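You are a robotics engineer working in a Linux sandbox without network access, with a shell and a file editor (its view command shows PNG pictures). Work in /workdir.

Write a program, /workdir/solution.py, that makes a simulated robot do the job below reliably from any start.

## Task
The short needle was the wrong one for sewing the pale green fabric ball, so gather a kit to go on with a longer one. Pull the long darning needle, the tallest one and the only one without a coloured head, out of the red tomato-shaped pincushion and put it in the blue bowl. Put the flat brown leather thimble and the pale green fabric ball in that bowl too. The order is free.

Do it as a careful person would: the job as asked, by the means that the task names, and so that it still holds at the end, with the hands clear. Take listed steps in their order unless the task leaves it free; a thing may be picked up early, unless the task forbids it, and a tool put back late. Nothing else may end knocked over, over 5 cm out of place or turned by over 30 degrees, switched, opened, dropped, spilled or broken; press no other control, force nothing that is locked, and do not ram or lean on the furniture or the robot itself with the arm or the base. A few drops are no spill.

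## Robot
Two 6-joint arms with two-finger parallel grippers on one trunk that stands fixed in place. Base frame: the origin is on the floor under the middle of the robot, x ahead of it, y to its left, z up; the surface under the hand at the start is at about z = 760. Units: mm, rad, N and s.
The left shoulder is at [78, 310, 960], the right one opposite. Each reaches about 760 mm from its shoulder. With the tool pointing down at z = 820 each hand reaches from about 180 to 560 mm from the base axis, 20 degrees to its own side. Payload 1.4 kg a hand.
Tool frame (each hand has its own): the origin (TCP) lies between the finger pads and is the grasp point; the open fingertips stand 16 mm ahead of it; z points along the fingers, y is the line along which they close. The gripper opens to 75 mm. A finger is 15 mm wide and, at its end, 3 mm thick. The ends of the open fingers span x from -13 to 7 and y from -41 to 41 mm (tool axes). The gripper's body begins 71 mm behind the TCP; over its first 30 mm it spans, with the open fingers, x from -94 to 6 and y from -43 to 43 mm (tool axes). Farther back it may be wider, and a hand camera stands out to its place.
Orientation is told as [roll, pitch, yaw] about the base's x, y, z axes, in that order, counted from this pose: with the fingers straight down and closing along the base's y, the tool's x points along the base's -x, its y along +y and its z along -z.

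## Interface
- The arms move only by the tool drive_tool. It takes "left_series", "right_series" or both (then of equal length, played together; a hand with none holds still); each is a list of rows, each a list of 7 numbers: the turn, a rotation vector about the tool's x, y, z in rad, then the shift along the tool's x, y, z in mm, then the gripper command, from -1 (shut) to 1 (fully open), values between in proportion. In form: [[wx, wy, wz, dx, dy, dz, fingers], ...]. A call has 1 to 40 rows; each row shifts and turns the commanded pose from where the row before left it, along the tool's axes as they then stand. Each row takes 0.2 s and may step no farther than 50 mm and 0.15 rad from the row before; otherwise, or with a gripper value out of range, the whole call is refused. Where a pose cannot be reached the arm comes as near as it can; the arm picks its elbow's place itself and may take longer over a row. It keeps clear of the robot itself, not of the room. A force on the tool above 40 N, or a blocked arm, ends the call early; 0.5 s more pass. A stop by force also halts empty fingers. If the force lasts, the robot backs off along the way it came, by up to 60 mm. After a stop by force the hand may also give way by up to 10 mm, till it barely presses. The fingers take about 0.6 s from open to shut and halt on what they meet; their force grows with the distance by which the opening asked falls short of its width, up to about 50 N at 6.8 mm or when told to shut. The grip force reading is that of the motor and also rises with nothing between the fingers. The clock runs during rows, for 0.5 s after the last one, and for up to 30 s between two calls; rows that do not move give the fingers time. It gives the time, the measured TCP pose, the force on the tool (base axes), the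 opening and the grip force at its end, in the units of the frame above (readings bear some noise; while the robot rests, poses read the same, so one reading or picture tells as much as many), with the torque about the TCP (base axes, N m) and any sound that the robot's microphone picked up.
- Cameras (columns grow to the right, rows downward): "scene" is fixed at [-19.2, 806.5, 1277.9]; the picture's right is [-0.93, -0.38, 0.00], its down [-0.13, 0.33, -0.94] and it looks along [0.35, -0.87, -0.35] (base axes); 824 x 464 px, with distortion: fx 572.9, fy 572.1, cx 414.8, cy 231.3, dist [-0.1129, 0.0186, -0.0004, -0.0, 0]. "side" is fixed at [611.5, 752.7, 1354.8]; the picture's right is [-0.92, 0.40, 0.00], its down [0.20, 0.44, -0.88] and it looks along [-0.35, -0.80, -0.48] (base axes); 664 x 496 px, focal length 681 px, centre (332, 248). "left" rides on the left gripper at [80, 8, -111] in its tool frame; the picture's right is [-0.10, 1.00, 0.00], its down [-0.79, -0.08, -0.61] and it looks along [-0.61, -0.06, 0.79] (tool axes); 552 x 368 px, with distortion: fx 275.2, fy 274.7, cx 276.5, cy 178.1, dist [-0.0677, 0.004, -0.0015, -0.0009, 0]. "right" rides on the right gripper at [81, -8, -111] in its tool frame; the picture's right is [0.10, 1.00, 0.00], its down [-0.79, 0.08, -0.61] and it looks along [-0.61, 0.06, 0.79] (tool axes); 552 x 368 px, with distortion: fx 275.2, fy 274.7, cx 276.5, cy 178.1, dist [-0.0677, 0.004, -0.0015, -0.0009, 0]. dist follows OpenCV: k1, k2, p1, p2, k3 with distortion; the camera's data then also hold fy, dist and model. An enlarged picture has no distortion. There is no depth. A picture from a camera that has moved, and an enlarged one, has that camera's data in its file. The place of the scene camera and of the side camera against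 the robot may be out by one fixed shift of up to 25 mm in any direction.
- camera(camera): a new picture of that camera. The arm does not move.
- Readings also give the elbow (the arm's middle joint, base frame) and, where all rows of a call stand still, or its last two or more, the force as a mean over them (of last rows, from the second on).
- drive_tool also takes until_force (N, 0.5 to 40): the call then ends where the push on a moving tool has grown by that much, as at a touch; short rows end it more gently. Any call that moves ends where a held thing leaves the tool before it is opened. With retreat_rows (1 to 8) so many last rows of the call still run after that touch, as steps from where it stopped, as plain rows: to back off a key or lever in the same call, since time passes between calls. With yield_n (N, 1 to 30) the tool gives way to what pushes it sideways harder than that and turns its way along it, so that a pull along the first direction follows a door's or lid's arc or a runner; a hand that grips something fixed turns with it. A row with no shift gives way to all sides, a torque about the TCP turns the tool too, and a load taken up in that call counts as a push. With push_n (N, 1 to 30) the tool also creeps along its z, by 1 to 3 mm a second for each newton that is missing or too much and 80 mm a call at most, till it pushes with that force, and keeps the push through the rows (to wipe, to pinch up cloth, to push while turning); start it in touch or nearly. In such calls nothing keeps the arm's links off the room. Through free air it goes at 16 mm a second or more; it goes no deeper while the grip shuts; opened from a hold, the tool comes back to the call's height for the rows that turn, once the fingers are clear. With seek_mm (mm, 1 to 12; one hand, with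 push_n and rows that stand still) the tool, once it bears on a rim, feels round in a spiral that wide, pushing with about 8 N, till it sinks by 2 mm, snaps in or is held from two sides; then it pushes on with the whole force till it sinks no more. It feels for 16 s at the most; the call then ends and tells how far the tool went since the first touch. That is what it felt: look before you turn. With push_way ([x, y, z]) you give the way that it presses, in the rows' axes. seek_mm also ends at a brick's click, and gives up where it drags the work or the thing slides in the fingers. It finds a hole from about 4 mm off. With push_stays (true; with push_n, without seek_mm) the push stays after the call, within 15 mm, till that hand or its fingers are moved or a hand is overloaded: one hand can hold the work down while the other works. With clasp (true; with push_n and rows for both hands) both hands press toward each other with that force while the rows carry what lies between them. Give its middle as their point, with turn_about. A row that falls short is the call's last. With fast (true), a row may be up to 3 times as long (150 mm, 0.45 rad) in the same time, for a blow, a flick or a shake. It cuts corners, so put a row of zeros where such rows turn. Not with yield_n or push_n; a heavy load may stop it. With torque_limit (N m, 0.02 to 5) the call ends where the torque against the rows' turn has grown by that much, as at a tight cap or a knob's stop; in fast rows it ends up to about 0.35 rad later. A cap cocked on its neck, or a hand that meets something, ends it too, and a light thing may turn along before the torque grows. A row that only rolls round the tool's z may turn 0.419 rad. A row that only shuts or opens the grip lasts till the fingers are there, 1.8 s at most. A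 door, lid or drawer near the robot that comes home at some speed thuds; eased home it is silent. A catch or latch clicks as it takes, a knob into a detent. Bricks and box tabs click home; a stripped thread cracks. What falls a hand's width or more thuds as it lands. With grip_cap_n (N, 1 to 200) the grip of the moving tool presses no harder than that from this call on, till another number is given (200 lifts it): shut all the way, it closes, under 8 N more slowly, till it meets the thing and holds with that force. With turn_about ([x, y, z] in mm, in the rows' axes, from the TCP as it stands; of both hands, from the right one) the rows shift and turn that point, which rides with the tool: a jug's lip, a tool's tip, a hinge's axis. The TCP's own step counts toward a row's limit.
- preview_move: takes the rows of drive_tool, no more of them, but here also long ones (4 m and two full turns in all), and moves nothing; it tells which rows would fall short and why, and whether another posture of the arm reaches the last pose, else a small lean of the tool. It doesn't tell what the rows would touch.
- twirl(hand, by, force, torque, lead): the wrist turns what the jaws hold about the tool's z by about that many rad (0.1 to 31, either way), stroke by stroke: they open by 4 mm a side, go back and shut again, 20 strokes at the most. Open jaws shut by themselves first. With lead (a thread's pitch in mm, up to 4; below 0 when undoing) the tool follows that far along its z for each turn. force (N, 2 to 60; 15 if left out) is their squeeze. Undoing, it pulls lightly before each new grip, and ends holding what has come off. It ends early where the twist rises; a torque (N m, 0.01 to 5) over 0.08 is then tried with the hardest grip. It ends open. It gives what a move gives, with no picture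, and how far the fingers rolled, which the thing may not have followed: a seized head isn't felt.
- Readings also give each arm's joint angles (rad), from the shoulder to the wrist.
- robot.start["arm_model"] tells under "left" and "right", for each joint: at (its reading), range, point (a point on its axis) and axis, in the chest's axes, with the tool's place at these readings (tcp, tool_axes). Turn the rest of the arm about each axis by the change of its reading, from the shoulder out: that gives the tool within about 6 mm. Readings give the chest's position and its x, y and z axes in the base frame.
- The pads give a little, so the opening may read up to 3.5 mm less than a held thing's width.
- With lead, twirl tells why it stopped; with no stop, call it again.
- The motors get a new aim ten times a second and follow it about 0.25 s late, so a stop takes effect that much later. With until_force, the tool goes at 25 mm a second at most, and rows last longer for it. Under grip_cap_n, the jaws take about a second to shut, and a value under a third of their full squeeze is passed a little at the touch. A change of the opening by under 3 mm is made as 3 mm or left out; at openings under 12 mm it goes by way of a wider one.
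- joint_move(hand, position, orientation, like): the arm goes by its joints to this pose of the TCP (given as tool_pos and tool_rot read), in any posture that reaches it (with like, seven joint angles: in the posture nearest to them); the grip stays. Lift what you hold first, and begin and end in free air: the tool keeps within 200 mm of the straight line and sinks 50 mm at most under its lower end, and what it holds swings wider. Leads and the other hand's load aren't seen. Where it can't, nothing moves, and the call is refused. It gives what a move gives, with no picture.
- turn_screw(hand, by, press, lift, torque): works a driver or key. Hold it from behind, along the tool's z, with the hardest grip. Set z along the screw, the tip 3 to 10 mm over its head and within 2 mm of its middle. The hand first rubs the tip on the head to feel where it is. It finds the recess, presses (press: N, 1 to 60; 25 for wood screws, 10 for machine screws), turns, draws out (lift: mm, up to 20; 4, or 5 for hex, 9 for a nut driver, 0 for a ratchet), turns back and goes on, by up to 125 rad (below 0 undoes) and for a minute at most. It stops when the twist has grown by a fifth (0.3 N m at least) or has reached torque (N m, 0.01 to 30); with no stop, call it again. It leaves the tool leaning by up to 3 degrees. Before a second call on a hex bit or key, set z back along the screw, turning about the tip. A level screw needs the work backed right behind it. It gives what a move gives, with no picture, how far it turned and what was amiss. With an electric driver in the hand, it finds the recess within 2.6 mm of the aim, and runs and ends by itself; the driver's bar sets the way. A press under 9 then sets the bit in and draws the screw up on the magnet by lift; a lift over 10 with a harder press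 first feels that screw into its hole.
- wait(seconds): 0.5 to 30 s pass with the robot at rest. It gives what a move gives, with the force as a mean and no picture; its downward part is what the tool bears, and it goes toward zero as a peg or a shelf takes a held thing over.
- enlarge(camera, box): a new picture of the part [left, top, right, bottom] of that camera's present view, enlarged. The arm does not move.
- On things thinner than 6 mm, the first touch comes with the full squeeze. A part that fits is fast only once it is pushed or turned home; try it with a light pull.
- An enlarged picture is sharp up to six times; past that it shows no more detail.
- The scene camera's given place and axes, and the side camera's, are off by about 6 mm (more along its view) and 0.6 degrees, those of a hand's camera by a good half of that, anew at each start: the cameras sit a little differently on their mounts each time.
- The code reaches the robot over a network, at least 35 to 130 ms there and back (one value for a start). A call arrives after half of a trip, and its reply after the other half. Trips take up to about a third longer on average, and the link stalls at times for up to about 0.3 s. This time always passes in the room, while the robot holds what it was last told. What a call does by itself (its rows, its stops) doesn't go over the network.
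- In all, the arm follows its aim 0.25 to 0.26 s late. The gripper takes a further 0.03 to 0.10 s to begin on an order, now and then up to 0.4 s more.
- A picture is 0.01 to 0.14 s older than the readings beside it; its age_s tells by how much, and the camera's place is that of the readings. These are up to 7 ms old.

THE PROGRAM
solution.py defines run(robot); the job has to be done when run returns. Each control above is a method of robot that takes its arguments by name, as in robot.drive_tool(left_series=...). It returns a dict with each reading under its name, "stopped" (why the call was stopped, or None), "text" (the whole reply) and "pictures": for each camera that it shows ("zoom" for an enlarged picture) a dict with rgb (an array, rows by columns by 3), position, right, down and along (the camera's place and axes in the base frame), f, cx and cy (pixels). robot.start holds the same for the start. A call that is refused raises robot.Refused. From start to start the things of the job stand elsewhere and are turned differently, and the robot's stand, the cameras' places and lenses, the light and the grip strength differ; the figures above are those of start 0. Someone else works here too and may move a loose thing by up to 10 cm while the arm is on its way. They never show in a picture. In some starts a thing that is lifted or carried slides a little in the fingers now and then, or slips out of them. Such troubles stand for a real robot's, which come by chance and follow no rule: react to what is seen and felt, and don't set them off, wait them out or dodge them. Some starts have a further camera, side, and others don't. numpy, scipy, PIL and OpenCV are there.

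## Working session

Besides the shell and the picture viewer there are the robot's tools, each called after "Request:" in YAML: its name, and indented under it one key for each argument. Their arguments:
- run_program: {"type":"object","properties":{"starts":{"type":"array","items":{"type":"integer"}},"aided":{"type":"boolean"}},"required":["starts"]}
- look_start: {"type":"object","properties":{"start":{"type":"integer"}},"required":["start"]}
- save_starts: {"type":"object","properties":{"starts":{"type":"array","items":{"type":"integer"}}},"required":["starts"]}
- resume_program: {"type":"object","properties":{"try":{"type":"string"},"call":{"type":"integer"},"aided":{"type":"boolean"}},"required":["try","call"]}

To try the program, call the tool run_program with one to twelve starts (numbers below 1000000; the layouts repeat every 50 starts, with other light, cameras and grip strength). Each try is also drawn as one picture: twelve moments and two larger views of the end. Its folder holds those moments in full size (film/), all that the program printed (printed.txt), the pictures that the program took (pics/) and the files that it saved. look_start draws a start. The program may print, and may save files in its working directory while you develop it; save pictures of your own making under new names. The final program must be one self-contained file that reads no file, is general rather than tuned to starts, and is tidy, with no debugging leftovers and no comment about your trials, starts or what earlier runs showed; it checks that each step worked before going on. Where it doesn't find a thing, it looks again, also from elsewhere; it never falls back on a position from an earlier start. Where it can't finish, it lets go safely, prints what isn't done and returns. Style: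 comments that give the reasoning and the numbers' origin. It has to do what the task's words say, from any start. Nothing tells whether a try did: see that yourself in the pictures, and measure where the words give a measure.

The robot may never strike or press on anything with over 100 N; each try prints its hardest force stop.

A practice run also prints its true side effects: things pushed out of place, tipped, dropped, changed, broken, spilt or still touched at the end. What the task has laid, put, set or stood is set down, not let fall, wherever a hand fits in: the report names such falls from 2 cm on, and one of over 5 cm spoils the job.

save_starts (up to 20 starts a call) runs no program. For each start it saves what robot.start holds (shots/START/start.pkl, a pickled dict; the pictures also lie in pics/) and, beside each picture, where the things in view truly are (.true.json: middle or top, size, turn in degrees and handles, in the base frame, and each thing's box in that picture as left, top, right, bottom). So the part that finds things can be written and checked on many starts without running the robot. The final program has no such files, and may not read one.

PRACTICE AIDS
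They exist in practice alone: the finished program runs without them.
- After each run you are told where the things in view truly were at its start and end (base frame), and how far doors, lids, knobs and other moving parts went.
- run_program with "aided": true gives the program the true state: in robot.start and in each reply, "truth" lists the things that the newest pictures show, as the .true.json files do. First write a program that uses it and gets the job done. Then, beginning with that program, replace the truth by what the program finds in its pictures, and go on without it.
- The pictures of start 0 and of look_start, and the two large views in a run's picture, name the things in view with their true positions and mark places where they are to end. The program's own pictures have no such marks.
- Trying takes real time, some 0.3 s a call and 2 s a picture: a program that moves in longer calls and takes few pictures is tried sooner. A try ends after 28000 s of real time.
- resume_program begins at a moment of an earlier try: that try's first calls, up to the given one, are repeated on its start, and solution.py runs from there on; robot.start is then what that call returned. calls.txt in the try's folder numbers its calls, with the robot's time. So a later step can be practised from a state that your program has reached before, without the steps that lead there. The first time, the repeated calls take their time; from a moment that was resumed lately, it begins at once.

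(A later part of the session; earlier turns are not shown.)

```bash
cd /workdir; cat src/a_head.py src/b_view.py
```

```text
"""Put the darning needle, the leather thimble and the fabric ball into the blue bowl.

The arms' readings are degrees off and the cameras sit loosely, so each hand first
calibrates itself from its own pictures, and every thing is measured again from close by
just before the hand goes for it. All lengths are in mm, in the base frame unless told.
"""
from collections import namedtuple
from contextlib import contextmanager
from itertools import combinations, cycle, product

import cv2
import numpy as np
from scipy.ndimage import correlate1d, map_coordinates
from scipy.optimize import least_squares, minimize
from scipy.spatial.transform import Rotation

UP = np.array([0.0, 0.0, 1.0])
TABLE = 760.0                   # height of the table, from the robot's description
CLOTH = TABLE + 5               # top of the quilt and its mat, where nearly all texture is
WORK_AREA = (170, 720), (-520, 520)     # x and y range of the table that the hands can serve

# The robot's own bulk, as its keep-clear limits show it: the plate that carries the arms, which
# may overhang the table, and the shoulder that stands on it at either end.
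PLATE_FRONT, PLATE_END, PLATE_TOP = 160.0, 430.0, 855.0
SHOULDER, SHOULDER_RADIUS, SHOULDER_TOP = (60.0, 300.0), 50.0, 1010.0

# Measured sizes of the things.
BOWL_RADIUS, BOWL_DEPTH, BOWL_FOOT = 61.0, 43.0, 33.0
BOWL_SECTION = (24, 34, 44, 52, 58), (6.5, 11, 19, 30, BOWL_DEPTH)     # inside: radius, height
BALL_RADIUS = 15.5
CUSHION_RADIUS, CUSHION_HEIGHT = 33.0, 44.0
THIMBLE_LENGTH, THIMBLE_WIDTH, THIMBLE_HEIGHT = 46.0, 25.0, 12.0
NEEDLE_LENGTH, NEEDLE_TOP = 60.0, TABLE + 80        # its top as it stands in the pincushion
# What the hand keeps clear of: a radius, and the top over the thing's middle (pins included).
BULK = {"ball": (17, 16), "thimble": (17, 7), "pincushion": (36, 39), "needle": (0, 0)}

# A finger is a wedge. Its end lies 16 ahead of the TCP and is 11 wide; the edge on the
# camera's side runs straight back, the other one flares out by 0.85 per mm.
TIP_Z, TIP_X, FLARE = 16.0, 5.5, 0.85
UPRIGHT = 20            # at this tilt (degrees) the wedge stands upright and takes least room
FULL_OPENING = 75.0

# The opening for a thing (10 to spare on each side, 7 in a tight spot), and the point of the
# tool frame that goes to its middle when the fingertips stand on the table.
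OPENINGS = {"thimble": (46.0, 39.0), "ball": (54.0, 46.0)}
HOLD = {"thimble": (-1, 0, 10), "ball": (-4, 0, 3)}
SQUEEZE = 20            # N; ample for things of a few grams, and easy on leather and cloth
FULL_SQUEEZE = 200      # lifts the cap, for the needle: a looser grip lets it swivel
EMPTY = 4.0             # fingers closer than this hold neither ball nor thimble (8 even on its edge)
NEEDLE_OPENING, NEEDLE_HOLD = 18.0, np.array([0.0, 0.0, 5.0])
NEEDLE_OVERLAP = 8.0    # of its top beyond the middle of the pads; the fingers then clear the pins
PULL = 70.0             # frees the needle (20 in the cushion) and lifts its point over the pins
TRAVEL = TABLE + 115    # an empty hand at this height clears all things, the needle too (80)
CARRY = 75.0            # lifts a thing over the bowl's rim (43), though the arm may sag by 15
# A load waits this far over the rim: little, so that it has not far to fall should it slip.
# The hand's height is good to 8 once it has touched the table, and to 15 before (the needle).
OVER_RIM = {"thimble": 9.0, "ball": 9.0, "needle": 30.0}
HEIGHT_DOUBT = 18.0     # of the hand's height as the pictures give it: 5 % of their distance
LET_GO = 14.0           # how far the fingers open to release a thing
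ELBOW_ROOM = 30.0       # that the fingers need between the bowl's rim and a thing's middle
NUDGE = 32.0            # the bowl may be slid this far to make that room: within 50 it is in its place


class Trouble(Exception):
    """A step did not work; the message says which."""


class Missing(Trouble):
    """A search from all sides has not found a thing."""


@contextmanager
def reported(step):
    """Tell of a step that did not work, and go on."""
    try:
        yield
    except Trouble as trouble:
        print(f"{step}: {trouble}")


# ------------------------------------------------------------------------------ geometry

def unit(v):
    return v / np.linalg.norm(v, axis=-1, keepdims=True)


def turn(rotation_vector):
    return Rotation.from_rotvec(rotation_vector).as_matrix()


def turn_between(start, end):
    """Rotation vector, in base axes, that takes one attitude to another."""
    return Rotation.from_matrix(end @ np.swapaxes(start, -1, -2)).as_rotvec()


def from_angles(roll_pitch_yaw):
    """Tool axes (as columns) for an orientation told the robot's way."""
    return Rotation.from_euler("xyz", roll_pitch_yaw).as_matrix() @ np.diag([-1.0, 1.0, -1.0])


def attitude(heading, tilt, roll=0.0):
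    """Tool axes facing `heading`, the fingers swung forward from plumb by `tilt` (degrees)."""
    return from_angles(np.radians(np.stack(np.broadcast_arrays(roll, -tilt, heading), axis=-1)))


def compass(heading):
    angle = np.radians(heading)
    return np.stack([np.cos(angle), np.sin(angle), 0 * angle], axis=-1)


def bearing(v):
    return np.degrees(np.arctan2(v[1], v[0]))


def askew(a, b):
    """Angle between two lines with these headings."""
    return np.abs((a - b + 90) % 180 - 90)


def apart(a, b):
    """Horizontal distance."""
    return np.linalg.norm((np.asarray(a) - b)[..., :2], axis=-1)


def at_height(point, z):
    return np.array([point[0], point[1], z])


def over_plate(points, margin=0.0):
    return (points[..., 0] < PLATE_FRONT + margin) & (np.abs(points[..., 1]) < PLATE_END + margin)


def leaning(lean):
    """Axes of a bowl that leans toward the robot by so many degrees."""
    return turn([0, -np.radians(lean), 0])


def rim_height(lean):
    """Height of the rim's middle; a bowl that leans stands on the edge of its foot."""
    return TABLE + (leaning(lean) @ [BOWL_FOOT, 0, BOWL_DEPTH])[2]


def ring(middle, radius, lean=0.0, below=0.0):
    """Points on a circle about an axis through `middle`, so far below that."""
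    return middle + (radius * compass(np.arange(0, 360, 10)) - below * UP) @ leaning(lean).T


def finger_points(opening, side, backs):
    """Points on the edges of one finger in the tool frame, `backs` mm behind its end."""
    points = []
    for back in backs:
        thickness = np.interp(back, [0, 25, 75], [3, 7, 27])
        for x in np.linspace(TIP_X, -TIP_X - FLARE * back, 3):
            points += [(x, side * (opening / 2 + t), TIP_Z - back) for t in (0, thickness)]
    return np.array(points)


# ------------------------------------------------------------------------------ pictures

class View:
    """A hand camera's picture, with the arm's best knowledge of where the camera was."""

    def __init__(self, picture, arm):
        self.rgb = np.ascontiguousarray(picture["rgb"])
        f = picture["f"]
        self.matrix = np.array([[f, 0, picture["cx"]],
                                [0, picture.get("fy", f), picture["cy"]], [0, 0, 1]])
        self.distortion = np.array(picture.get("dist", np.zeros(5)), float)
        self.tcp, self.tool, self.opening = arm.p, arm.R, arm.width
        self.eye = arm.p + arm.R @ arm.camera_place
        self.axes = arm.R @ arm.camera_axes

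    def shift(self, rotation, offset):
        """Correct the hand's pose by a turn about the TCP and an offset."""
        self.eye = self.tcp + rotation @ (self.eye - self.tcp) + offset
        self.tcp = self.tcp + offset
        self.axes, self.tool = rotation @ self.axes, rotation @ self.tool

    def pixels(self, points):
        points = np.asarray(points, float)
        local = (points - self.eye) @ self.axes
        x, y = np.moveaxis(local[..., :2] / np.maximum(local[..., 2:], 1.0), -1, 0)
        k1, k2, p1, p2, _ = self.distortion
        r2 = np.minimum(x * x + y * y, 3.0)     # the lens model holds only in the picture
        gain = 1 + k1 * r2 + k2 * r2 * r2
        bent = np.stack([x * gain + 2 * p1 * x * y + p2 * (r2 + 2 * x * x),
                         y * gain + 2 * p2 * x * y + p1 * (r2 + 2 * y * y)], axis=-1)
        return bent * self.matrix.diagonal()[:2] + self.matrix[:2, 2]

    def rays(self, pixels):
        pixels = np.asarray(pixels, float).reshape(-1, 1, 2)
        flat = cv2.undistortPoints(pixels, self.matrix, self.distortion)[:, 0]
        return unit(np.column_stack([flat, np.ones(len(flat))])) @ self.axes.T

    def on_plane(self, pixels, z):
        """Where the pixels' rays meet the level z; rays that never do end far away."""
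        rays = self.rays(pixels)
        return self.eye + rays * ((z - self.eye[2]) / np.minimum(rays[:, 2:], -1e-3))

    def scale(self, point):
        """Pixels per mm at a point."""
        return self.matrix[0, 0] / max((point - self.eye) @ self.axes[:, 2], 1.0)

    def free(self, margin=1.5):
        """Mask of the pixels that the hand itself doesn't cover."""
        mask = np.ones(self.rgb.shape[:2], np.uint8)
        body = np.array(list(product((8, -94), (-70, 70), (-56, -95))))
        fingers = [finger_points(self.opening, *part) for part in product((1, -1), ((0, 25), (25, 75)))]
        for part in *fingers, body:
            outline = cv2.convexHull(self.pixels(self.tcp + part @ self.tool.T).astype(np.int32))
            cv2.fillConvexPoly(mask, outline, 0)
            cv2.polylines(mask, [outline], True, 0, int(2 * margin * self.scale(self.tcp)) + 1)
        return mask

    def shows(self, points):
        """Which points are in the picture, and hidden neither by the hand nor by the robot's plate."""
        share = np.minimum((PLATE_TOP - points[..., 2:]) / (self.eye[2] - points[..., 2:]), 1)
        hidden = over_plate(points) | over_plate(points + share * (self.eye - points))
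        return (sample(self.free().astype(np.float32), self.pixels(points)) > 0.9) & ~hidden

    def within(self, outline):
        """Mask of the pixels inside a convex outline."""
        mask = np.zeros(self.rgb.shape[:2], np.uint8)
        return cv2.fillConvexPoly(mask, self.pixels(outline).astype(np.int32), 1)

    def log_colours(self):
        """Logarithms of red, green and blue: their differences don't depend on brightness."""
        return cv2.split(np.log(cv2.GaussianBlur(self.rgb.astype(np.float32), (0, 0), 0.8) + 6))


def sample(image, pixels):
    return map_coordinates(image, [pixels[..., 1], pixels[..., 0]], order=1, cval=0.0)


def edge_steps(image, corners, shifts):
    """Outside less inside along a line of corners (turning right), for each shift of the line."""
    lengths = np.r_[0, np.linalg.norm(np.diff(corners, axis=0), axis=1).cumsum()]
    line = np.column_stack([np.interp(np.linspace(0, lengths[-1], 61), lengths, c) for c in corners.T])
    middles, outward = (line[1:] + line[:-1]) / 2, 1.2 * unit(np.diff(line, axis=0))[:, ::-1] * [1, -1]
    shifted = middles + shifts[:, None]
    return sample(image, shifted + outward) - sample(image, shifted - outward)


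def find_camera_offset(views):
    """How far the camera sits from its assumed place (tool axes), from the open fingertips.

    The outline of each fingertip is slid over the pictures till it has dark inside and
    bright outside; the camera is then put where it would see the tips there.
    """
    view = views[0]
    brightness = [np.log(v.rgb.max(axis=2) + 10.0) for v in views]
    shifts = np.mgrid[-18:18:0.5, -18:18:0.5].reshape(2, -1).T
    tips, seen = [], []
    for side in (-1, 1):
        # The open tips' inner faces are 38 from the middle (41 outside, 3 thick).
        corners = np.array([(-TIP_X - 24 * FLARE, 38, TIP_Z - 24), (-TIP_X, 38, TIP_Z),
                            (TIP_X, 38, TIP_Z), (TIP_X, 41, TIP_Z), (TIP_X, 44.5, TIP_Z - 24)])
        corners = view.tcp + (corners * [1, side, 1]) @ view.tool.T
        outline = view.pixels(corners)
        contrast = sum(edge_steps(image, outline[::side], shifts).clip(-0.2, 0.6).mean(axis=1)
                       for image in brightness)
        tips.append(corners[2])
        seen.append(outline[2] + shifts[contrast.argmax()])
    fit = least_squares(lambda d: (view.pixels(tips - view.tool @ d) - seen).ravel(), np.zeros(3))
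    # The mount is off by a few mm; more than that, or tips that disagree, is a false match.
    return fit.x if np.abs(fit.fun).max() < 1.5 and np.linalg.norm(fit.x) < 14 else None


def matched_rays(views):
    """Features seen in two views: the views' numbers and the two rays, for all pairs."""
    sift = cv2.SIFT_create(2000, contrastThreshold=0.015)
    features = []
    for view in views:
        grey = cv2.createCLAHE(2.0, (4, 4)).apply(cv2.cvtColor(view.rgb, cv2.COLOR_RGB2GRAY))
        spots, looks = sift.detectAndCompute(grey, view.free(margin=4))
        features.append((view.rays([s.pt for s in spots]), np.sqrt(looks / looks.sum(axis=1, keepdims=True)))
                        if len(spots) > 10 else None)
    rows = [np.empty((0, 8))]
    for a, b in combinations([i for i, f in enumerate(features) if f], 2):
        pairs = cv2.BFMatcher().knnMatch(features[a][1], features[b][1], k=2)
        rows += [np.r_[a, b, features[a][0][m.queryIdx], features[b][0][m.trainIdx]]
                 for m, runner_up in pairs if m.distance < 0.8 * runner_up.distance]
    rows = np.vstack(rows)
    return rows[:, 0].astype(int), rows[:, 1].astype(int), rows[:, 2:5], rows[:, 5:]


def adjust_views(views, doubt_degrees, doubt_height):
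    """Move the views till matched rays meet, and meet on the cloth where they are near it.

    The readings' error is nearly the same in neighbouring poses: one common turn and height
    offset, and per view only the joints' play (about 0.25 degrees and 1 mm). Returns the
    common part, or None, with the views untouched, where too few features agree.
    """
    a, b, ray_a, ray_b = matched_rays(views)
    tcps = np.array([v.tcp for v in views])
    arms = np.array([v.eye - v.tcp for v in views])
    spread = np.r_[[np.radians(doubt_degrees)] * 3, doubt_height,
                   ([np.radians(0.25)] * 3 + [1.0] * 3) * len(views)]

    def corrections(x):
        own = x[4:].reshape(-1, 6)
        return turn(own[:, :3]) @ turn(x[:3]), own[:, 3:] + x[3] * UP

    def misses(x):
        """Per match: how far the rays pass each other (pixels), and where (mm over the cloth)."""
        rotations, offsets = corrections(x)
        eyes = tcps + offsets + np.einsum("nij,nj->ni", rotations, arms)
        u = np.einsum("nij,nj->ni", rotations[a], ray_a)
        v = np.einsum("nij,nj->ni", rotations[b], ray_b)
        base, normal = eyes[b] - eyes[a], np.cross(u, v)
        along = (np.cross(base, v) * normal).sum(1) / np.maximum((normal ** 2).sum(1), 1e-9)
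        gap = (unit(np.cross(base, u)) * v).sum(1) * views[0].matrix[0, 0]
        return gap, eyes[a, 2] + along * u[:, 2] - CLOTH

    def refine(x, gap_scale, height_scale):
        """One Gauss-Newton step, with weights that ignore what is far beyond the scales."""
        residual = np.concatenate(misses(x))
        jacobian = np.column_stack([(np.concatenate(misses(x + step)) - residual) / step.sum()
                                    for step in np.diag(spread * 1e-3)])
        scales = np.repeat([gap_scale, height_scale], len(a))
        weights = 1 / (scales * (1 + (residual / scales) ** 2)) ** 2
        return x - np.linalg.solve(jacobian.T * weights @ jacobian + np.diag(spread ** -2),
                                   jacobian.T @ (weights * residual) + x / spread ** 2)

    if len(a) < 40:
        return None
    x = np.zeros(len(spread))
    for gap_scale in (20, 10, 5, 3, 2, 1, 1):
        x = refine(x, gap_scale, 1e9)
    gap, height = misses(x)
    levels = np.arange(-25.0, 26.0)
    x[3] -= levels[(np.abs(height[np.abs(gap) < 1.5] - levels[:, None]) < 5).sum(1).argmax()]
    for height_scale in (8, 6, 4, 3, 3, 3):
        x = refine(x, 0.7, height_scale)
    gap, height = misses(x)
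    agree = (np.abs(gap) < 1) & (np.abs(height) < 4)
    if min(np.sum(agree & ((a == i) | (b == i))) for i in range(len(views))) < 15 \
            or np.linalg.norm(x[:3]) > np.radians(10):
        return None
    for view, rotation, offset in zip(views, *corrections(x)):
        view.shift(rotation, offset)
    return turn(x[:3]), x[3]
```

```bash
cd /workdir; cat src/c_find.py src/d_needle.py
```

```text
# ------------------------------------------------------------------------------ finding things

# Where a thing was seen: its middle, how clearly, the way it lies if it is long, whether all of it
# was in view, whether the table is known to be bare beyond its ends, and how far the bowl leans.
Sighting = namedtuple("Sighting", "place score heading whole in_the_open lean",
                      defaults=(0.0, 0.0, True, False, 0.0))


def distinct(sightings, merit):
    """The best sighting of each place, the best of all first."""
    best = []
    for sighting in sorted(sightings, key=merit, reverse=True):
        if sighting.score > 0.08 and all(apart(sighting.place, other.place) > 30 for other in best):
            best.append(sighting)
    return best


class Patch:
    """A region of a picture that stands out in some colour measure."""

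    def __init__(self, view, contour, measure, free):
        self.view = view
        self.fill = cv2.contourArea(contour) / cv2.contourArea(cv2.convexHull(contour))
        self.outline = contour[:, 0].astype(float)
        along = np.roll(self.outline, -3, axis=0) - np.roll(self.outline, 3, axis=0)
        outward = unit(along[:, ::-1] * [1, -1] + 1e-9) * np.sign(cv2.contourArea(contour, True))
        self.inner, self.outer = self.outline - 2 * outward, self.outline + 2.5 * outward
        self.true_edge = sample(free, self.outer) > 0.9     # not cut by hand or picture's edge
        self.step = sample(measure, self.inner) - sample(measure, self.outer)
        spokes = self.outline - self.outline.mean(axis=0)
        self.body = self.outline - np.array([0.2, 0.5, 0.8])[:, None, None] * spokes
        ring = self.outline + np.array([0.5, 1.0])[:, None, None] * spokes
        self.ring = ring[sample(free, ring) > 0.9]

    def inside(self, image):
        return np.median(sample(image, self.body))

    def plain_ground(self, hue):
        """1 where most of the surroundings have one hue, as the table has; less on patchwork."""
        around = sample(hue, self.ring) if len(self.ring) else np.zeros(1)
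        return 0.35 + 0.65 * likeness(np.median(np.abs(around - np.median(around))), 0, 0.05)

    def sharpness(self):
        """The step in the measure that most of the outline shows."""
        return np.mean(np.minimum(self.step[self.true_edge], 1.5 * np.median(self.step[self.true_edge])))

    def as_round(self, z):
        """Middle on the level z and the two half widths, were this a round thing."""
        rays = self.view.rays(cv2.convexHull(self.outline.astype(np.float32))[:, 0])
        facing = Rotation.align_vectors([UP], [unit(rays.mean(axis=0))])[0]
        local = facing.apply(rays)
        moments = cv2.moments((1000 * local[:, :2] / local[:, 2:]).astype(np.float32))
        ray = facing.inv().apply([moments["m10"], moments["m01"], 1000 * moments["m00"]])
        offset = ray * (z - self.view.eye[2]) / min(ray[2], -1e-3)
        half_widths = 2e-3 * np.sqrt(np.linalg.eigvalsh(second_moments(moments)))
        return self.view.eye + offset, half_widths * np.linalg.norm(offset)


def second_moments(moments):
    return np.array([[moments["mu20"], moments["mu11"]], [moments["mu11"], moments["mu02"]]]) / moments["m00"]


def in_work_area(place):
    return all(low < value < high for value, (low, high) in zip(place, WORK_AREA))


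def patches(view, measure, levels, z, radius):
    """Regions of about that radius at height z, cut from the measure at each level in turn.

    No one threshold suits all lights, so all are tried and the shapes decide.
    """
    free = view.free()
    for level in levels:
        mask = cv2.morphologyEx((measure > level) * free, cv2.MORPH_OPEN, np.ones((3, 3)))
        for contour in cv2.findContours(mask, cv2.RETR_LIST, cv2.CHAIN_APPROX_NONE)[0]:
            area = cv2.contourArea(contour, True)       # holes come with the other sign
            if area > -40:
                continue
            place = view.on_plane(contour[:, 0].mean(axis=0), z)[0]
            if in_work_area(place) and 0.35 < np.sqrt(-area / np.pi) / view.scale(place) / radius < 1.9:
                patch = Patch(view, contour, measure, free.astype(np.float32))
                if patch.true_edge.mean() > 0.3:
                    yield patch


def likeness(value, wanted, tolerance):
    return np.exp(-0.5 * ((value - wanted) / tolerance) ** 2)


def find_ball(view):
    """Round, of the ball's size, and greener than both the wood and the bowl."""
    red, green, blue = view.log_colours()
    measure = np.minimum(green - red + 0.1, green - blue + 0.02)
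    measure = cv2.morphologyEx(measure, cv2.MORPH_CLOSE, np.ones((3, 3)))   # over its white threads
    for patch in patches(view, measure, np.arange(-0.12, 0.3, 0.03), TABLE + BALL_RADIUS, BALL_RADIUS):
        if patch.inside(green - blue) < 0.1 or patch.inside(green - red) < -0.05:
            continue
        place, (narrow, wide) = patch.as_round(TABLE + BALL_RADIUS)
        score = (likeness(narrow, BALL_RADIUS - 0.7, 2.5) * likeness(wide, BALL_RADIUS + 0.5, 2.5)
                 * likeness(patch.fill, 0.97, 0.12) * min(patch.sharpness() / 0.12, 1.2)
                 * patch.plain_ground(red - green))
        yield Sighting(place, score, whole=patch.true_edge.mean() > 0.9)


def find_cushion(view):
    """Round, of the pincushion's size, and of a deeper red than anything on the quilt."""
    red, green, _ = view.log_colours()
    z = TABLE + CUSHION_HEIGHT / 2
    measure = cv2.morphologyEx(red - green, cv2.MORPH_CLOSE, np.ones((5, 5)))    # over its seams
    for patch in patches(view, measure, np.arange(0.6, 1.4, 0.1), z, CUSHION_RADIUS):
        place, (narrow, wide) = patch.as_round(z)
        score = (likeness(narrow, CUSHION_RADIUS - 4, 5) * likeness(wide, CUSHION_RADIUS + 1, 5)
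                 * likeness(patch.fill, 1, 0.2) * min(patch.sharpness() / 0.5, 1.2))
        yield Sighting(place, score, whole=patch.true_edge.mean() > 0.9)


def thimble_shape(place, heading):
    """Points on the thimble: a sleeve, oval at its mouth and sewn flat at its other end."""
    angles = np.arange(12) * np.pi / 6
    mouth = np.column_stack([np.full(12, -1.0), np.cos(angles), np.sin(angles)])
    seam = [(1, side, top) for side in (-0.85, 0.85) for top in (-0.2, 0.2)]
    points = np.vstack([mouth, seam]) * [THIMBLE_LENGTH, THIMBLE_WIDTH, THIMBLE_HEIGHT] / 2
    return place + points @ turn(np.radians(heading) * UP).T


def fit_thimble(view, brightness, place, heading):
    """Slide and turn the thimble's silhouette onto sharp edges; a shadow's edges are soft."""
    shifts = np.mgrid[-8:8.1:0.7, -8:8.1:0.7].reshape(2, -1).T * view.scale(place)
    fits = []
    for tried in heading + np.add.outer((0, 180), np.arange(-24, 25, 6)).ravel():
        outline = cv2.convexHull(view.pixels(thimble_shape(place, tried)).astype(np.float32))[:, 0]
        edges = np.tanh(edge_steps(brightness, np.vstack([outline, outline[0]]), shifts) / 0.2).mean(axis=1)
        fits.append((edges.max(), tried, *shifts[edges.argmax()]))
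    edges, heading, *shift = max(fits)
    return edges, view.on_plane(view.pixels(place) + shift, place[2])[0], heading


def brown_oblongs(view, measure, levels, step):
    """Patches of the thimble's colour and size; `step` is a sharp edge's in this measure."""
    red, green, blue = view.log_colours()
    z = TABLE + THIMBLE_HEIGHT / 2
    for patch in patches(view, measure, levels, z, 18):
        if patch.inside(red - blue) < 0.2 or not 0.05 < patch.inside(red - green) < 0.55:
            continue
        moments = cv2.moments(view.on_plane(patch.outline, z)[:, :2].astype(np.float32))
        place = np.array([moments["m10"] / moments["m00"], moments["m01"] / moments["m00"], z])
        variances, directions = np.linalg.eigh(second_moments(moments))
        width, length = np.sqrt(12 * variances)         # sides of the like rectangle
        # Its shadow and, seen aslant, its thickness add some mm to the outline.
        score = (likeness(length, THIMBLE_LENGTH + 2, 11) * likeness(width, THIMBLE_WIDTH, 7)
                 * likeness(patch.fill, 0.97, 0.25) * min(patch.sharpness() / step, 1)
                 * patch.plain_ground(red - green))
        yield Sighting(place, score, bearing(directions[:, 1]), patch.true_edge.mean() > 0.9)


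def bare_beyond_ends(view, brightness, place, heading):
    """Whether no edge shows where a plumb finger would flare out, 70 mm either way from the thimble.

    Wood grain and shadows change the brightness by under 10 % per mm, a thing's edge by 20 %.
    """
    along, across = np.meshgrid(np.r_[-70:-33, 34:71], np.arange(-30, 31, 3))
    spots = at_height(place, TABLE) + np.dstack([along, across]) @ compass(heading + np.array([0, 90]))
    pixels = view.pixels(spots)
    slopes = np.hypot(*np.gradient(cv2.GaussianBlur(brightness, (0, 0), 1.0))) * view.scale(place)
    return np.mean(sample(slopes * view.free(margin=5), pixels) > 0.12) < 0.015


def find_thimble(view):
    """A sharp-edged brown oblong of the thimble's size.

    Against the wood it stands out most by its lack of blue (the quilt's dark hem is
    purplish); where a shadow joins it, by its fuller colour.
    """
    red, green, blue = view.log_colours()
    rough = [*brown_oblongs(view, -blue - 3 * np.maximum(blue - green, 0), -np.arange(2.4, 4.9, 0.1), 0.4),
             *brown_oblongs(view, red - blue, np.arange(0.25, 1.0, 0.05), 0.25)]
    for guess in distinct(rough, lambda sighting: sighting.score)[:4]:
        edges, place, heading = fit_thimble(view, blue, guess.place, guess.heading)
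        body = view.pixels(np.vstack([place + f * (thimble_shape(place, heading) - place) for f in (0.3, 0.6)]))
        brown = np.mean((np.abs(sample(red - green, body) - 0.3) < 0.2) & (sample(green - blue, body) > 0.1))
        score = guess.score ** 0.5 * max(edges, 0) ** 1.5 * brown ** 4
        yield Sighting(place, score, heading, guess.whole, bare_beyond_ends(view, green, place, heading))


def fit_rim(view, guess, lean):
    """The circle near a guess along which blueness falls off outward.

    Returns its middle and radius, and how many of its 60 spokes are in view and show an edge.
    The rim is bluer than wood, and lighter than the quilt's blue and its own outer wall.
    """
    red, _, blue = view.log_colours()
    spokes, radii = compass(np.arange(0, 360, 6)), np.arange(40, 82, 0.25)
    profiles = guess + radii[:, None, None] * spokes @ leaning(lean).T
    shown = view.shows(profiles)
    values = np.array([sample(image, view.pixels(profiles)) for image in (blue, blue - red)])
    # The step is taken over 2 mm, and is clear from 15 % on.
    steps = np.tanh((np.roll(values, 4, axis=1) - np.roll(values, -4, axis=1)).max(axis=0) / 0.15) * shown
    circles = np.mgrid[-6:6.1, -6:6.1, BOWL_RADIUS - 8:BOWL_RADIUS + 8.1:0.5].reshape(3, -1).T
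    crossings = circles[:, 2:] + circles[:, :2] @ spokes[:, :2].T
    on_circle = np.searchsorted(radii, crossings), np.arange(len(spokes))
    edges = steps[on_circle].sum(axis=1)
    x, y, radius = circles[edges >= edges.max() - 2].mean(axis=0)
    return guess + leaning(lean) @ [x, y, 0], radius, shown[on_circle][edges.argmax()].sum(), edges.max()


def fit_bowl(view, guess):
    """The rim's middle, lean, spokes in view and spokes with an edge, for the lean that fits best.

    The robot's plate hangs lower than the rim, so a bowl that reaches under it is tipped toward it.
    """
    if not over_plate(guess, BOWL_RADIUS):
        place, _, count, edges = fit_rim(view, guess, 0.0)
        return place, 0.0, count, edges
    fits = []
    for lean in np.arange(0.0, 31, 6):
        place = guess
        for _ in range(3):      # the level guess is farther off than one fit can go
            place, _, count, edges = fit_rim(view, view.on_plane(view.pixels(place), rim_height(lean))[0], lean)
        fits.append((at_height(place, rim_height(lean)), lean, count, edges))
    note("leans", [(f[0], f[1], f[2], f[3]) for f in fits])
    return max(fits, key=lambda fit: fit[3])


def range_bowl(view, bowl):
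    """The rim's middle with its true distance, which its known size gives to about 1 %."""
    middle, radius, _, _ = fit_rim(view, bowl.place, bowl.lean)
    return view.eye + (middle - view.eye) * BOWL_RADIUS / radius


def find_bowl(view):
    """A sharp circle of the rim's size with blue inside; gives the rim's middle."""
    red, green, blue = view.log_colours()
    # A map of the rim's level in cells of 2 mm, and on it the look of a bowl round each cell.
    cells = np.stack(np.meshgrid(*(np.arange(low - 70, high + 70, 2.0) for low, high in WORK_AREA),
                                 TABLE + BOWL_DEPTH, indexing="ij"), axis=-1)[:, :, 0]
    pixels, shown = view.pixels(cells), view.shows(cells).astype(np.float32)
    offsets = np.mgrid[-70:71:2.0, -70:71:2.0]
    distance = np.hypot(*offsets) + 1e-9
    disc, rim = (distance < BOWL_RADIUS - 6) * 1.0, likeness(distance, BOWL_RADIUS, 3)

    def mean_over(kernel, image):
        """Mean over the part in view; less than a third in view counts as a third."""
        weight = np.maximum(cv2.filter2D(shown, -1, np.abs(kernel)), np.abs(kernel).sum() / 3)
        return cv2.filter2D(image * shown, -1, kernel) / weight

    blues = mean_over(disc, sample(np.float32((blue - red > 0.05) & (green - red > 0)), pixels))
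    inward = 0
    for image in (blue, blue - red):
        slope = np.gradient(sample(image, pixels))
        slope = slope / (np.hypot(*slope) + 0.05) * cv2.erode(shown, np.ones((3, 3)))
        inward = inward - sum(mean_over(rim * offset / distance, part) for offset, part in zip(offsets, slope))
    looks = np.maximum(inward, 0) * blues ** 2
    peaks = np.flatnonzero((looks == cv2.dilate(looks, np.ones((15, 15)))) & (looks > 0.02))
    for peak in peaks[np.argsort(-looks.flat[peaks])[:3]]:
        place, lean, count, edges = fit_bowl(view, cells.reshape(-1, 3)[peak])
        yield Sighting(place, (edges / max(count, 30)) ** 2 * blues.flat[peak] ** 2, whole=count > 33, lean=lean)


def find_in_bowl(view, bowl, name):
    """The ball or the thimble among the bowl's blue, by colour alone: one may half hide the other."""
    red, green, blue = view.log_colours()
    coloured = (green - blue > 0.1) & ((red - green < 0.08) if name == "ball" else (red - green > 0.14))
    inside = view.within(ring(bowl.place, BOWL_RADIUS - 9, bowl.lean)) * view.free()
    mask = cv2.morphologyEx(coloured * inside, cv2.MORPH_OPEN, np.ones((3, 3)))
    z = TABLE + BOWL_SECTION[1][0] + BULK[name][1]
    area = mask.sum() / view.scale(at_height(bowl.place, z)) ** 2
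    note("in bowl", name, area)
    if area < 200:      # mm^2, a quarter of either thing
        return None
    return Sighting(view.on_plane(np.argwhere(mask).mean(axis=0)[::-1], z)[0], 1.0)


def bowl_shows(view, bowl):
    """Whether the picture is blue where the inner wall of a bowl at this place would be."""
    red, _, blue = view.log_colours()
    wall = np.vstack([ring(bowl.place, radius, bowl.lean, BOWL_DEPTH - height)
                      for radius, height in zip(*BOWL_SECTION)][:-1])
    pixels = view.pixels(wall[view.shows(wall)])
    note("bowl shows", len(pixels), np.sum(sample(blue - red, pixels) > 0))
    return np.sum(sample(blue - red, pixels) > 0) >= 0.5 * len(pixels)


FINDERS = {"ball": find_ball, "pincushion": find_cushion, "thimble": find_thimble, "bowl": find_bowl}


# ------------------------------------------------------------------------------ finding the needle

class Streaks:
    """How much each pixel of a view looks like part of a needle, for each of 12 directions.

    Steel shows dark in one place and bright in the next, so all that counts is a thin
    stripe that differs in the same way from both its sides.
    """
    DIRECTIONS = 12

    def __init__(self, view, near):
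        self.view = view
        colours = np.log(view.rgb.astype(np.float32) + 12)
        aside = max(2.0, 1.1 * view.scale(near))        # just clear of a needle 1 mm thick
        grid = np.mgrid[-12:13, -12:13][::-1].transpose(1, 2, 0)
        maps = []
        for angle in np.arange(self.DIRECTIONS) * np.pi / self.DIRECTIONS:
            along, across = grid @ [np.cos(angle), np.sin(angle)], grid @ [-np.sin(angle), np.cos(angle)]
            strokes = [likeness(along, 0, aside) * likeness(across, at, 0.6) for at in (0, -aside, aside)]
            middle, one, other = (cv2.filter2D(colours, -1, s / s.sum()) for s in strokes)
            stripe = (middle - np.maximum(one, other)).clip(0) + (np.minimum(one, other) - middle).clip(0)
            # Saturated at a contrast of some 15 %, so that length counts rather than glare.
            maps.append(np.tanh(cv2.GaussianBlur(stripe.mean(axis=2), (0, 0), 0.8) / 0.12))
        self.maps = np.array(maps) * view.free()

    def along(self, lines):
        """The evidence at the points of straight lines, given as [..., point, xyz]."""
        pixels = self.view.pixels(lines)
        run = pixels[..., -1:, :] - pixels[..., :1, :]
        direction = np.round(np.arctan2(run[..., 1], run[..., 0]) / np.pi * self.DIRECTIONS) % self.DIRECTIONS
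        where = np.broadcast_arrays(direction, pixels[..., 1], pixels[..., 0])
        return map_coordinates(self.maps, where, order=1)


def line_end(evidence):
    """Index at which a line that begins with clear evidence fades out."""
    return np.cumsum(evidence - 0.5 * np.median(evidence[:len(evidence) // 4])).argmax()


def find_standing_needle(views, cushion):
    """Top end and upward direction of the tallest shaft in the pincushion, or None.

    The pins' heads end 17 mm over the cushion and the needle 36 mm, so a steep line that all
    views show from 10 to 30 mm over it can only be the needle.
    """
    level = cushion[2] + CUSHION_HEIGHT / 2 + 22
    streaks = [Streaks(view, at_height(cushion, level)) for view in views]
    rises = np.arange(-12.0, 9.0)

    def points(lines, rises):
        """Lines are given as x and y on the level and their two slopes."""
        flat = lines[..., None, :2] + lines[..., None, 2:] * rises[:, None]
        return np.concatenate([flat, np.broadcast_to(level + rises[:, None], flat[..., :1].shape)], axis=-1)

    def support(lines):
        each = np.array([s.along(points(lines, rises)) for s in streaks])
        halves = [each[..., :10].mean(axis=-1), each[..., 10:].mean(axis=-1)]
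        return np.exp(np.log(np.concatenate(halves) + 0.02).mean(axis=0))

    # Where on the level do all views see a streak? Try every lean up to 35 degrees from there.
    spots = at_height(cushion, level) + np.pad(np.mgrid[-50:50:0.4, -50:50:0.4].T, ((0, 0), (0, 0), (0, 1)))
    common = np.prod([sample(s.maps.max(axis=0), s.view.pixels(spots)) for s in streaks], axis=0)
    peaks = np.flatnonzero(common == cv2.dilate(common, np.ones((3, 3))))
    spots = spots.reshape(-1, 3)[peaks[np.argsort(-common.flat[peaks])[:150]], :2]
    slopes = np.mgrid[-0.7:0.71:0.05, -0.7:0.71:0.05].reshape(2, -1).T
    lines = np.concatenate(np.broadcast_arrays(spots[:, None], slopes), axis=-1).reshape(-1, 4)
    fits = [minimize(lambda line: -support(line), line, method="Nelder-Mead",
                     options={"initial_simplex": line + np.diag([0.5, 0.5, 0.04, 0.04, 0])[:, :4],
                              "xatol": 0.01, "fatol": 0.002})
            for line in lines[np.argsort(-support(lines))[:6]]]
    best = min(fits, key=lambda fit: fit.fun)
    shaft = points(best.x, np.arange(-12.0, 40.0, 0.5))
    top = shaft[line_end(np.mean([s.along(shaft) for s in streaks], axis=0))]
    if -best.fun < 0.25 or top[2] < level + 5:
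        return None
    return top, unit(shaft[-1] - shaft[0])


def find_shaft(view, root, toward, sideways, play):
    """The needle near where one view should show it: its clearness, and its root and far end.

    The expected line runs from `root` to `toward`; each end may be off `sideways` by `play`.
    """
    streaks = Streaks(view, root)
    offsets = np.mgrid[-play:play:0.25, -2:2.1:0.5].reshape(2, -1).T.cumsum(axis=1)
    ends = np.array([root, toward]) + offsets[:, :, None] * sideways
    evidence = streaks.along(np.linspace(ends[:, 0], ends[:, 1], 40, axis=1))
    support = np.sqrt(evidence[:, :20].mean(axis=1) * evidence[:, 20:].mean(axis=1))
    root, toward = ends[support.argmax()]
    shaft = root + unit(toward - root) * np.arange(0, NEEDLE_LENGTH, 0.5)[:, None]
    return support.max(), shaft[line_end(streaks.along(shaft))]


def find_lying_needle(view, middle, radius):
    """A straight streak of the needle's length, lying level with `middle` and within `radius` of it."""
    streaks = Streaks(view, middle)
    mask = (streaks.maps.max(axis=0) > 0.4) * view.within(ring(middle, radius))
    third = view.scale(middle) * NEEDLE_LENGTH / 3
    pieces = cv2.HoughLinesP(mask, 1, np.pi / 360, int(third / 2), minLineLength=third, maxLineGap=third / 5)
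    if pieces is None:
        return None
    ends = view.on_plane(pieces.reshape(-1, 2), middle[2]).reshape(-1, 2, 3)
    headings = bearing((ends[:, 1] - ends[:, 0]).T)[:, None] + np.arange(-3, 3.1, 0.5)
    ways = compass(headings.ravel())
    middles = np.repeat(ends.mean(axis=1), headings.shape[1], axis=0)
    lines = middles[:, None] + np.arange(-70, 71)[:, None] * ways[:, None]
    # A needle ends; the mat's edge and the quilt's seams go on beyond its length.
    pattern = np.r_[np.full(12, -1 / 24), np.zeros(6), np.full(55, 1 / 55), np.zeros(6), np.full(12, -1 / 24)]
    scores = correlate1d(streaks.along(lines), pattern, axis=1, mode="constant")
    line, point = np.unravel_index(scores.argmax(), scores.shape)
    note("lying needle", scores.max(), lines[line, point], bearing(ways[line]), len(pieces))
    return Sighting(lines[line, point], scores.max(), bearing(ways[line])) if scores.max() > 0.4 else None
```

```bash
cd /workdir; cat src/e_arm.py src/f_plan.py
```

```text
# ------------------------------------------------------------------------------ the arms

FELL_SHORT = "the arm could not go all the way"


class Arm:
    """One arm, spoken to in calibrated poses: `p` is its TCP and `R` its tool axes."""
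    JOINTS = [0, 1, 3, 4, 5, 6]     # of the seven angles told, the third never moves

    def __init__(self, robot, side):
        self.robot, self.side = robot, side
        self.outward = 1 if side == "left" else -1
        self.skew, self.lift = np.eye(3), 0.0       # the readings' error, till it is measured
        self.calibrated = self.parked = False
        self.read(robot.start)
        self.aim, self.opening = self.reading, FULL_OPENING

        self.first_picture = picture = robot.start["pictures"][side]
        axes = np.array([picture["right"], picture["down"], picture["along"]]).T
        self.camera_place = self.R.T @ (picture["position"] - self.p)
        self.camera_axes = self.R.T @ Rotation.from_matrix(axes).as_matrix()

        model, chest = robot.start["arm_model"][side], np.array(robot.start["chest position"])
        self.zero, self.ranges, self.pivots, self.joint_axes = (
            np.array(model[key])[self.JOINTS] for key in ("at", "range", "point", "axis"))
        self.pivots = self.pivots + chest
        tool_axes = Rotation.from_matrix(np.array(model["tool_axes"]).T).as_matrix()
        self.home = np.array(model["tcp"]) + chest, tool_axes

    def read(self, reply):
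        self.reading = np.array(reply[f"{self.side}_tool_pos"]), from_angles(reply[f"{self.side}_tool_rot"])
        self.width = reply[f"{self.side}_grip_width"]
        note("~", setattr(self, "squeeze", reply[f"{self.side}_grasp_force"]))

    @property
    def p(self):
        return self.reading[0] + self.lift * UP

    @property
    def R(self):
        return self.skew @ self.reading[1]

    def facing(self, point):
        """Heading from the shoulder to a point."""
        return bearing(point - self.pivots[0])

    def reaches(self, places, attitudes, spare):
        """Which of these poses the arm reaches with so many mm to spare (damped least squares)."""
        places = places - self.lift * UP + spare * unit((places - self.pivots[0]) * [1, 1, 0])
        attitudes = self.skew.T @ attitudes
        low, high = (self.ranges + [0.06, -0.06]).T
        angles = np.tile(self.zero, (len(places), 1))
        for _ in range(25):
            rotation, offset, axes, pivots = np.tile(np.eye(3), (len(places), 1, 1)), 0.0, [], []
            for axis, pivot, angle in zip(unit(self.joint_axes), self.pivots, (angles - self.zero).T):
                axes.append(rotation @ axis)
                pivots.append(rotation @ pivot + offset)
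                rotation = rotation @ turn(angle[:, None] * axis)
                offset = pivots[-1] - rotation @ pivot
            tcp, axes = rotation @ self.home[0] + offset, np.array(axes)
            # A radian counts as 200 mm, about the hand's length.
            error = np.hstack([places - tcp, 200 * turn_between(rotation @ self.home[1], attitudes)])
            slopes = np.concatenate([np.cross(axes, tcp - pivots), 200 * axes], axis=2).transpose(1, 0, 2)
            step = np.linalg.solve(slopes @ slopes.transpose(0, 2, 1) + 25 * np.eye(6),
                                   slopes @ error[..., None])[..., 0]
            step /= np.maximum(1, np.abs(step).max(axis=1, keepdims=True) / 0.5)
            angles = np.clip(angles + step, low, high)
        return np.linalg.norm(error, axis=1) < 1

    def play(self, rows, **options):
        """Run rows, with the fingers as last set. Returns why the call was stopped, if it was."""
        fingers = 2 * self.opening / FULL_OPENING - 1
        series = [[*map(float, row), fingers] for row in rows]
        reply = self.robot.drive_tool(**{f"{self.side}_series": series}, **options)
        self.read(reply)
        self.parked = False
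        if not reply["stopped"] and not any("out of reach" in key for key in reply):
            return None
        # After a stop or a shortfall the robot goes on from about where the tool is.
        (place, axes), self.aim = self.aim, self.reading
        # Friction alone leaves the tool up to 16 mm behind, which the callers allow for.
        far = np.linalg.norm(place - self.aim[0]) > 16 or np.linalg.norm(turn_between(axes, self.aim[1])) > 0.1
        return reply["stopped"] or (FELL_SHORT if far else None)

    def drive(self, shift, rotation=np.zeros(3), speed=120.0):
        """Shift and turn the commanded pose, easing in and out: a sudden end sets the hand swaying."""
        seconds = max(np.linalg.norm(shift) / speed, np.linalg.norm(rotation) / 0.4)
        count = int(np.clip(np.ceil(seconds / 0.2) + 1, 2, 40))
        (place, axes), rows = self.aim, []
        for share in np.diff(-np.cos(np.linspace(0, np.pi, count + 1))) / 2:
            rows.append(np.r_[axes.T @ rotation, axes.T @ shift] * share)
            axes = turn(rotation * share) @ axes
        self.aim = place + shift, axes
        return self.play(rows)

    def move(self, place, axes=None, speed=120.0):
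        """Go straight to a pose; friction leaves the tool a few mm short of it."""
        rotation = np.zeros(3) if axes is None else turn_between(self.aim[1], self.skew.T @ axes)
        return self.drive(place - self.lift * UP - self.aim[0], rotation, speed)

    def creep(self, place, tolerance):
        """Go to a place exactly, by asking again for what the readings show to be missing."""
        for _ in range(4):
            if np.linalg.norm(place - self.p) < tolerance:
                break
            stopped = self.drive(place - self.p, speed=30)
            if stopped:
                return stopped
        return None

    def touch_down(self, lowest):
        """Sink till the fingers stand on something, or the TCP is at this height; rest there lightly.

        A stop on force would often come in free air, as joint friction swings the reading by
        10 N. But the arm gives by 3 mm per N, so a touch shows in the tool's staying behind:
        by more than the friction's lag (up to 16 mm), and by most of the last step.
        """
        while self.p[2] > lowest:
            before = self.p[2]
            stopped = self.drive(-8 * UP, speed=20)
            note("step", before - self.p[2], self.reading[0][2] - self.aim[0][2])
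            if stopped:
                return stopped
            if self.reading[0][2] - self.aim[0][2] > 16 and before - self.p[2] < 2:
                break
        return self.drive((self.reading[0][2] - 4 - self.aim[0][2]) * UP, speed=40)

    def grip(self, opening, force=SQUEEZE):
        self.opening = opening
        return self.play(np.zeros((4, 6)), grip_cap_n=force)

    def rest(self):
        """Let the hand come to rest; its sway blurs the camera's place but hardly shows in the readings."""
        self.read(self.robot.wait(seconds=0.5))

    def look(self):
        self.rest()
        return View(self.robot.camera(camera=self.side)["pictures"][self.side], self)

    def look_closely(self, middle, half_width):
        """An enlarged picture that takes in `half_width` mm to each side of a point."""
        self.rest()
        whole = View(self.first_picture, self)
        size = np.array(whole.rgb.shape[1::-1])
        half = size / 2 * np.clip(2 * half_width * whole.scale(middle) / size[0], 0.2, 0.95)
        centre = np.clip(whole.pixels(middle), half, size - half)
        box = np.r_[centre - half, centre + half].round().astype(int).tolist()
        return View(self.robot.enlarge(camera=self.side, box=box)["pictures"]["zoom"], self)

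    def recalibrate(self, views, doubt_degrees, doubt_height):
        """Correct the views, and with them the arm's idea of its readings' error; returns whether it could."""
        correction = adjust_views(views, doubt_degrees, doubt_height)
        if correction:
            self.skew, self.lift = correction[0] @ self.skew, self.lift + correction[1]
        note("skew", self.side, correction is not None, np.degrees(turn_between(np.eye(3), self.skew)), self.lift)
        return correction is not None


# ------------------------------------------------------------------------------ planning poses
# Each planner tries a grid of attitudes, drops those that would hit something, and takes the
# cheapest one in reach. The costs are per degree or mm away from the pose that suits best.

def hand_points(opening):
    """Points on the outside of the fingers, the gripper's body and the camera (tool frame)."""
    body = list(product((6, -44, -94), (-43, 0, 43), (-71, -101)))
    camera = list(product((60, 105), (-30, 30), (-90, -130)))
    fingers = [finger_points(opening, side, np.linspace(0, 75, 8)) for side in (1, -1)]
    return np.vstack([*fingers, body, camera])


def relief(things, points, margin):
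    """Height of the table, or of the robot and the things widened by `margin`, under each point."""
    by_shoulder = np.hypot(points[..., 0] - SHOULDER[0], np.abs(points[..., 1]) - SHOULDER[1]) < SHOULDER_RADIUS
    # The robot keeps 5 clear of itself.
    heights = np.select([by_shoulder, over_plate(points, margin + 5)], [SHOULDER_TOP, PLATE_TOP + 10], TABLE)
    for name, thing in things.items():
        distance = apart(points, thing.place)
        if name == "bowl":
            depth = BOWL_DEPTH - np.interp(distance + margin, *BOWL_SECTION)
            ahead, lean = points[..., 0] - thing.place[0], np.radians(thing.lean)
            radius, top = BOWL_RADIUS, thing.place[2] + ahead * np.tan(lean) - depth / np.cos(lean)
        else:
            radius, top = BULK[name][0], thing.place[2] + BULK[name][1]
        heights = np.where(distance < radius + margin, np.maximum(heights, top), heights)
    return heights


def lowest_poses(things, spots, attitudes, points, margin=4.0):
    """For each attitude, the TCP over its spot at which the first of the tool's points lands."""
    placed = spots[:, None] + points @ attitudes.transpose(0, 2, 1)
    return spots + (relief(things, placed, margin) - placed[..., 2]).max(axis=1, keepdims=True) * UP


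def clear(things, places, attitudes, opening, margin):
    """In which of these poses the hand keeps off the things and the robot."""
    return lowest_poses(things, places, attitudes, hand_points(opening), margin)[:, 2] < places[:, 2] + 0.5


def hiding(arm, things, spot, places, attitudes):
    """How much of the things, above all the bowl, stands between a spot and the camera in each pose."""
    sight = np.linspace(spot, places + attitudes @ arm.camera_place, 40, axis=1)
    return np.sum(relief(things, sight, 15) > sight[..., 2], axis=1)


def cheapest_reachable(arm, places, attitudes, costs, hover):
    """The cheapest pose that the arm reaches both as it is and `hover` (a vector) from it.

    An arm stretched to its last 35 mm moves jerkily, which counts 8 against a pose.
    """
    best, order, hovers = (np.inf, None), np.argsort(costs), places + hover
    for batch in np.array_split(order, len(order) // 200 + 1):
        if costs[batch[0]] >= best[0]:
            break
        just, easily = (arm.reaches(places[batch], attitudes[batch], spare)
                        & arm.reaches(hovers[batch], attitudes[batch], spare) for spare in (8, 35))
        totals = np.where(just, costs[batch] + 8 * ~easily, np.inf)
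        if totals.min() < best[0]:
            index = batch[totals.argmin()]
            best = totals.min(), (places[index], attitudes[index])
    return best[1]


def plan_look(arm, spot, others):
    """A pose above the things that points at a spot, which then shows clear of the fingers."""
    swings, tilts = np.mgrid[-90:91:30, 0:51:5].reshape(2, -1)
    attitudes = attitude(arm.facing(spot) + swings, tilts)
    fingers = attitudes[:, :, 2]
    places = spot + fingers * (TRAVEL + 15 - spot[2]) / fingers[:, 2:]
    costs = 0.2 * np.abs(tilts - 10) + 0.06 * np.abs(swings) + 5 * hiding(arm, others, spot, places, attitudes)
    costs[~clear({}, places, attitudes, FULL_OPENING, 5)] = np.inf
    return cheapest_reachable(arm, places, attitudes, costs, 0.0)


def plan_pick(arm, name, thing, others, tilt):
    """The opening and pose for taking a thing off the table, the hand clear of all others."""
    facing = arm.facing(thing.place)
    swings, tilts = np.mgrid[-120:121:5, 0:46:5].reshape(2, -1)
    attitudes = attitude(facing + swings, tilts)
    spots = thing.place - attitudes @ HOLD[name]
    skews = askew(facing + swings, thing.heading) * (name != "ball")
    hidden = hiding(arm, others, thing.place, spots + CARRY * UP, attitudes)
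    costs = 0.4 * np.abs(tilts - tilt) + 0.06 * np.abs(swings) + 0.8 * skews + 5 * hidden
    costs[skews >= 25] = np.inf         # the thimble would no longer fit between the fingers
    # The aim is good to about 4 mm; that little room is taken only where there is no more.
    for opening, margin in product(OPENINGS[name], (10, 4)):
        places = np.column_stack([spots[:, :2], TABLE - (attitudes[:, 2] @ hand_points(opening).T).min(axis=1)])
        usable = np.where(clear(others, places, attitudes, opening, margin), costs, np.inf)
        pose = cheapest_reachable(arm, places, attitudes, usable, CARRY * UP)
        if pose:
            note("plan pick", name, margin, opening, "heading", bearing(-pose[1][:, 0]), "tilt", np.degrees(np.arccos(min(1, -pose[1][2, 2]))))
            return opening, *pose
    return None


def plan_nudge(arm, bowl, thing, others):
    """The pose from which shut fingers slide the bowl away from a thing, and the shift that does it.

    They meet the rim 15 above their tips, where they are about 18 across, and slant over it
    so that the bowl can't tip. They set out 12 short of it.
    """
    axes = attitude(arm.facing(bowl), UPRIGHT)
    for swing in 0, 20, -20, 40, -40:
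        way = compass(bearing(bowl - thing) + swing)
        place = bowl - (BOWL_RADIUS + 9 + 12) * way - 15 * UP - TIP_Z * axes[:, 2]
        now, then = relief(others, np.array([bowl, bowl + NUDGE * way]), BOWL_RADIUS)
        if then <= now and clear(others, place[None], axes[None], 0.0, 4)[0]:
            return place, axes, (12 + NUDGE) * way
    return None


def plan_needle_views(arm, cushion):
    """The first of three poses, 50 apart along the tool's y, that see the pincushion from the side."""
    swings = np.arange(-90, 91, 15)
    attitudes = attitude(arm.facing(cushion) + swings, 30)
    middles = at_height(cushion, TRAVEL + 10) - 20 * compass(arm.facing(cushion) + swings)
    asides, costs = 50 * attitudes[:, :, 1], 0.5 * np.abs(swings)
    for places in middles + asides, middles, middles - asides:
        hidden = hiding(arm, {}, cushion + CUSHION_HEIGHT / 2 * UP, places, attitudes)
        costs = np.where(clear({}, places, attitudes, FULL_OPENING, 5), costs + 5 * hidden, np.inf)
    return cheapest_reachable(arm, middles + asides, attitudes, costs, -2 * asides)


def plan_needle_grip(arm, top, up, things):
    """The pose with the needle's top flat between the pads and the fingers across it.

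    The more the needle stands off from the fingers, the flatter it can be laid down later.
    """
    swings, angles = np.mgrid[-60:61:10, 20:61:5].reshape(2, -1)
    ahead = compass(arm.facing(top) + swings)
    ahead = unit(ahead - (ahead @ up)[:, None] * up)
    cos, sin = np.cos(np.radians(angles))[:, None], np.sin(np.radians(angles))[:, None]
    x, z = -sin * up - cos * ahead, -cos * up + sin * ahead
    attitudes = np.stack([x, np.cross(z, x), z], axis=-1)
    places = top - NEEDLE_OVERLAP * up - attitudes @ NEEDLE_HOLD
    tilts = np.degrees(np.arccos(-z[:, 2]))
    # Beyond 45 degrees of tilt the camera hangs as low as the fingertips.
    usable = clear(things, places, attitudes, NEEDLE_OPENING, 10) & (tilts < 45)
    costs = np.where(usable, -angles + 0.2 * np.abs(swings) + 0.5 * tilts, np.inf)
    return cheapest_reachable(arm, places, attitudes, costs, (PULL + 10) * up)


def plan_set_down(arm, outline, middle, things):
    """The pose that brings a held outline lowest near `middle`, with room to open the fingers."""
    facing = arm.facing(middle)
    # With more roll than this, a light thing may stay lying on the lower finger.
    swings, tilts, rolls = np.mgrid[-110:111:10, -20:51:10, -16:17:8].reshape(3, -1)
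    shifts = np.vstack([np.zeros(3), *(r * compass(np.arange(0, 360, 45)) for r in (8, 16))])
    attitudes = np.repeat(attitude(facing + swings, tilts, rolls), len(shifts), axis=0)
    held = outline.mean(axis=0)
    spots = middle + np.tile(shifts, (len(swings), 1)) - attitudes @ held
    places = lowest_poses(things, spots, attitudes, np.vstack([outline, hand_points(arm.width + LET_GO)]))
    turns = np.degrees(np.linalg.norm(turn_between(arm.R, attitudes), axis=1))
    slants = np.degrees(np.arccos(np.minimum(-attitudes[:, 2, 2], 1)))
    hidden = hiding(arm, {}, middle + [20, 0, 0], places + CARRY * UP, attitudes)
    costs = (places + attitudes @ held)[:, 2] + 0.04 * turns + 0.1 * np.maximum(slants - 25, 0) + 0.3 * hidden
    costs = np.where(turns < 150, costs, np.inf).reshape(-1, len(shifts))
    lowest = np.arange(len(costs)) * len(shifts) + costs.argmin(axis=1)
    return cheapest_reachable(arm, places[lowest], attitudes[lowest], costs.min(axis=1), CARRY * UP)


def outline_of(name, thing):
    """Points on the outside of a thing as it lies."""
    if name == "ball":
        ways = np.array([way for way in product((-1.0, 0.0, 1.0), repeat=3) if any(way)])
        return thing.place + BALL_RADIUS * unit(ways)
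    return thimble_shape(thing.place, thing.heading)
```

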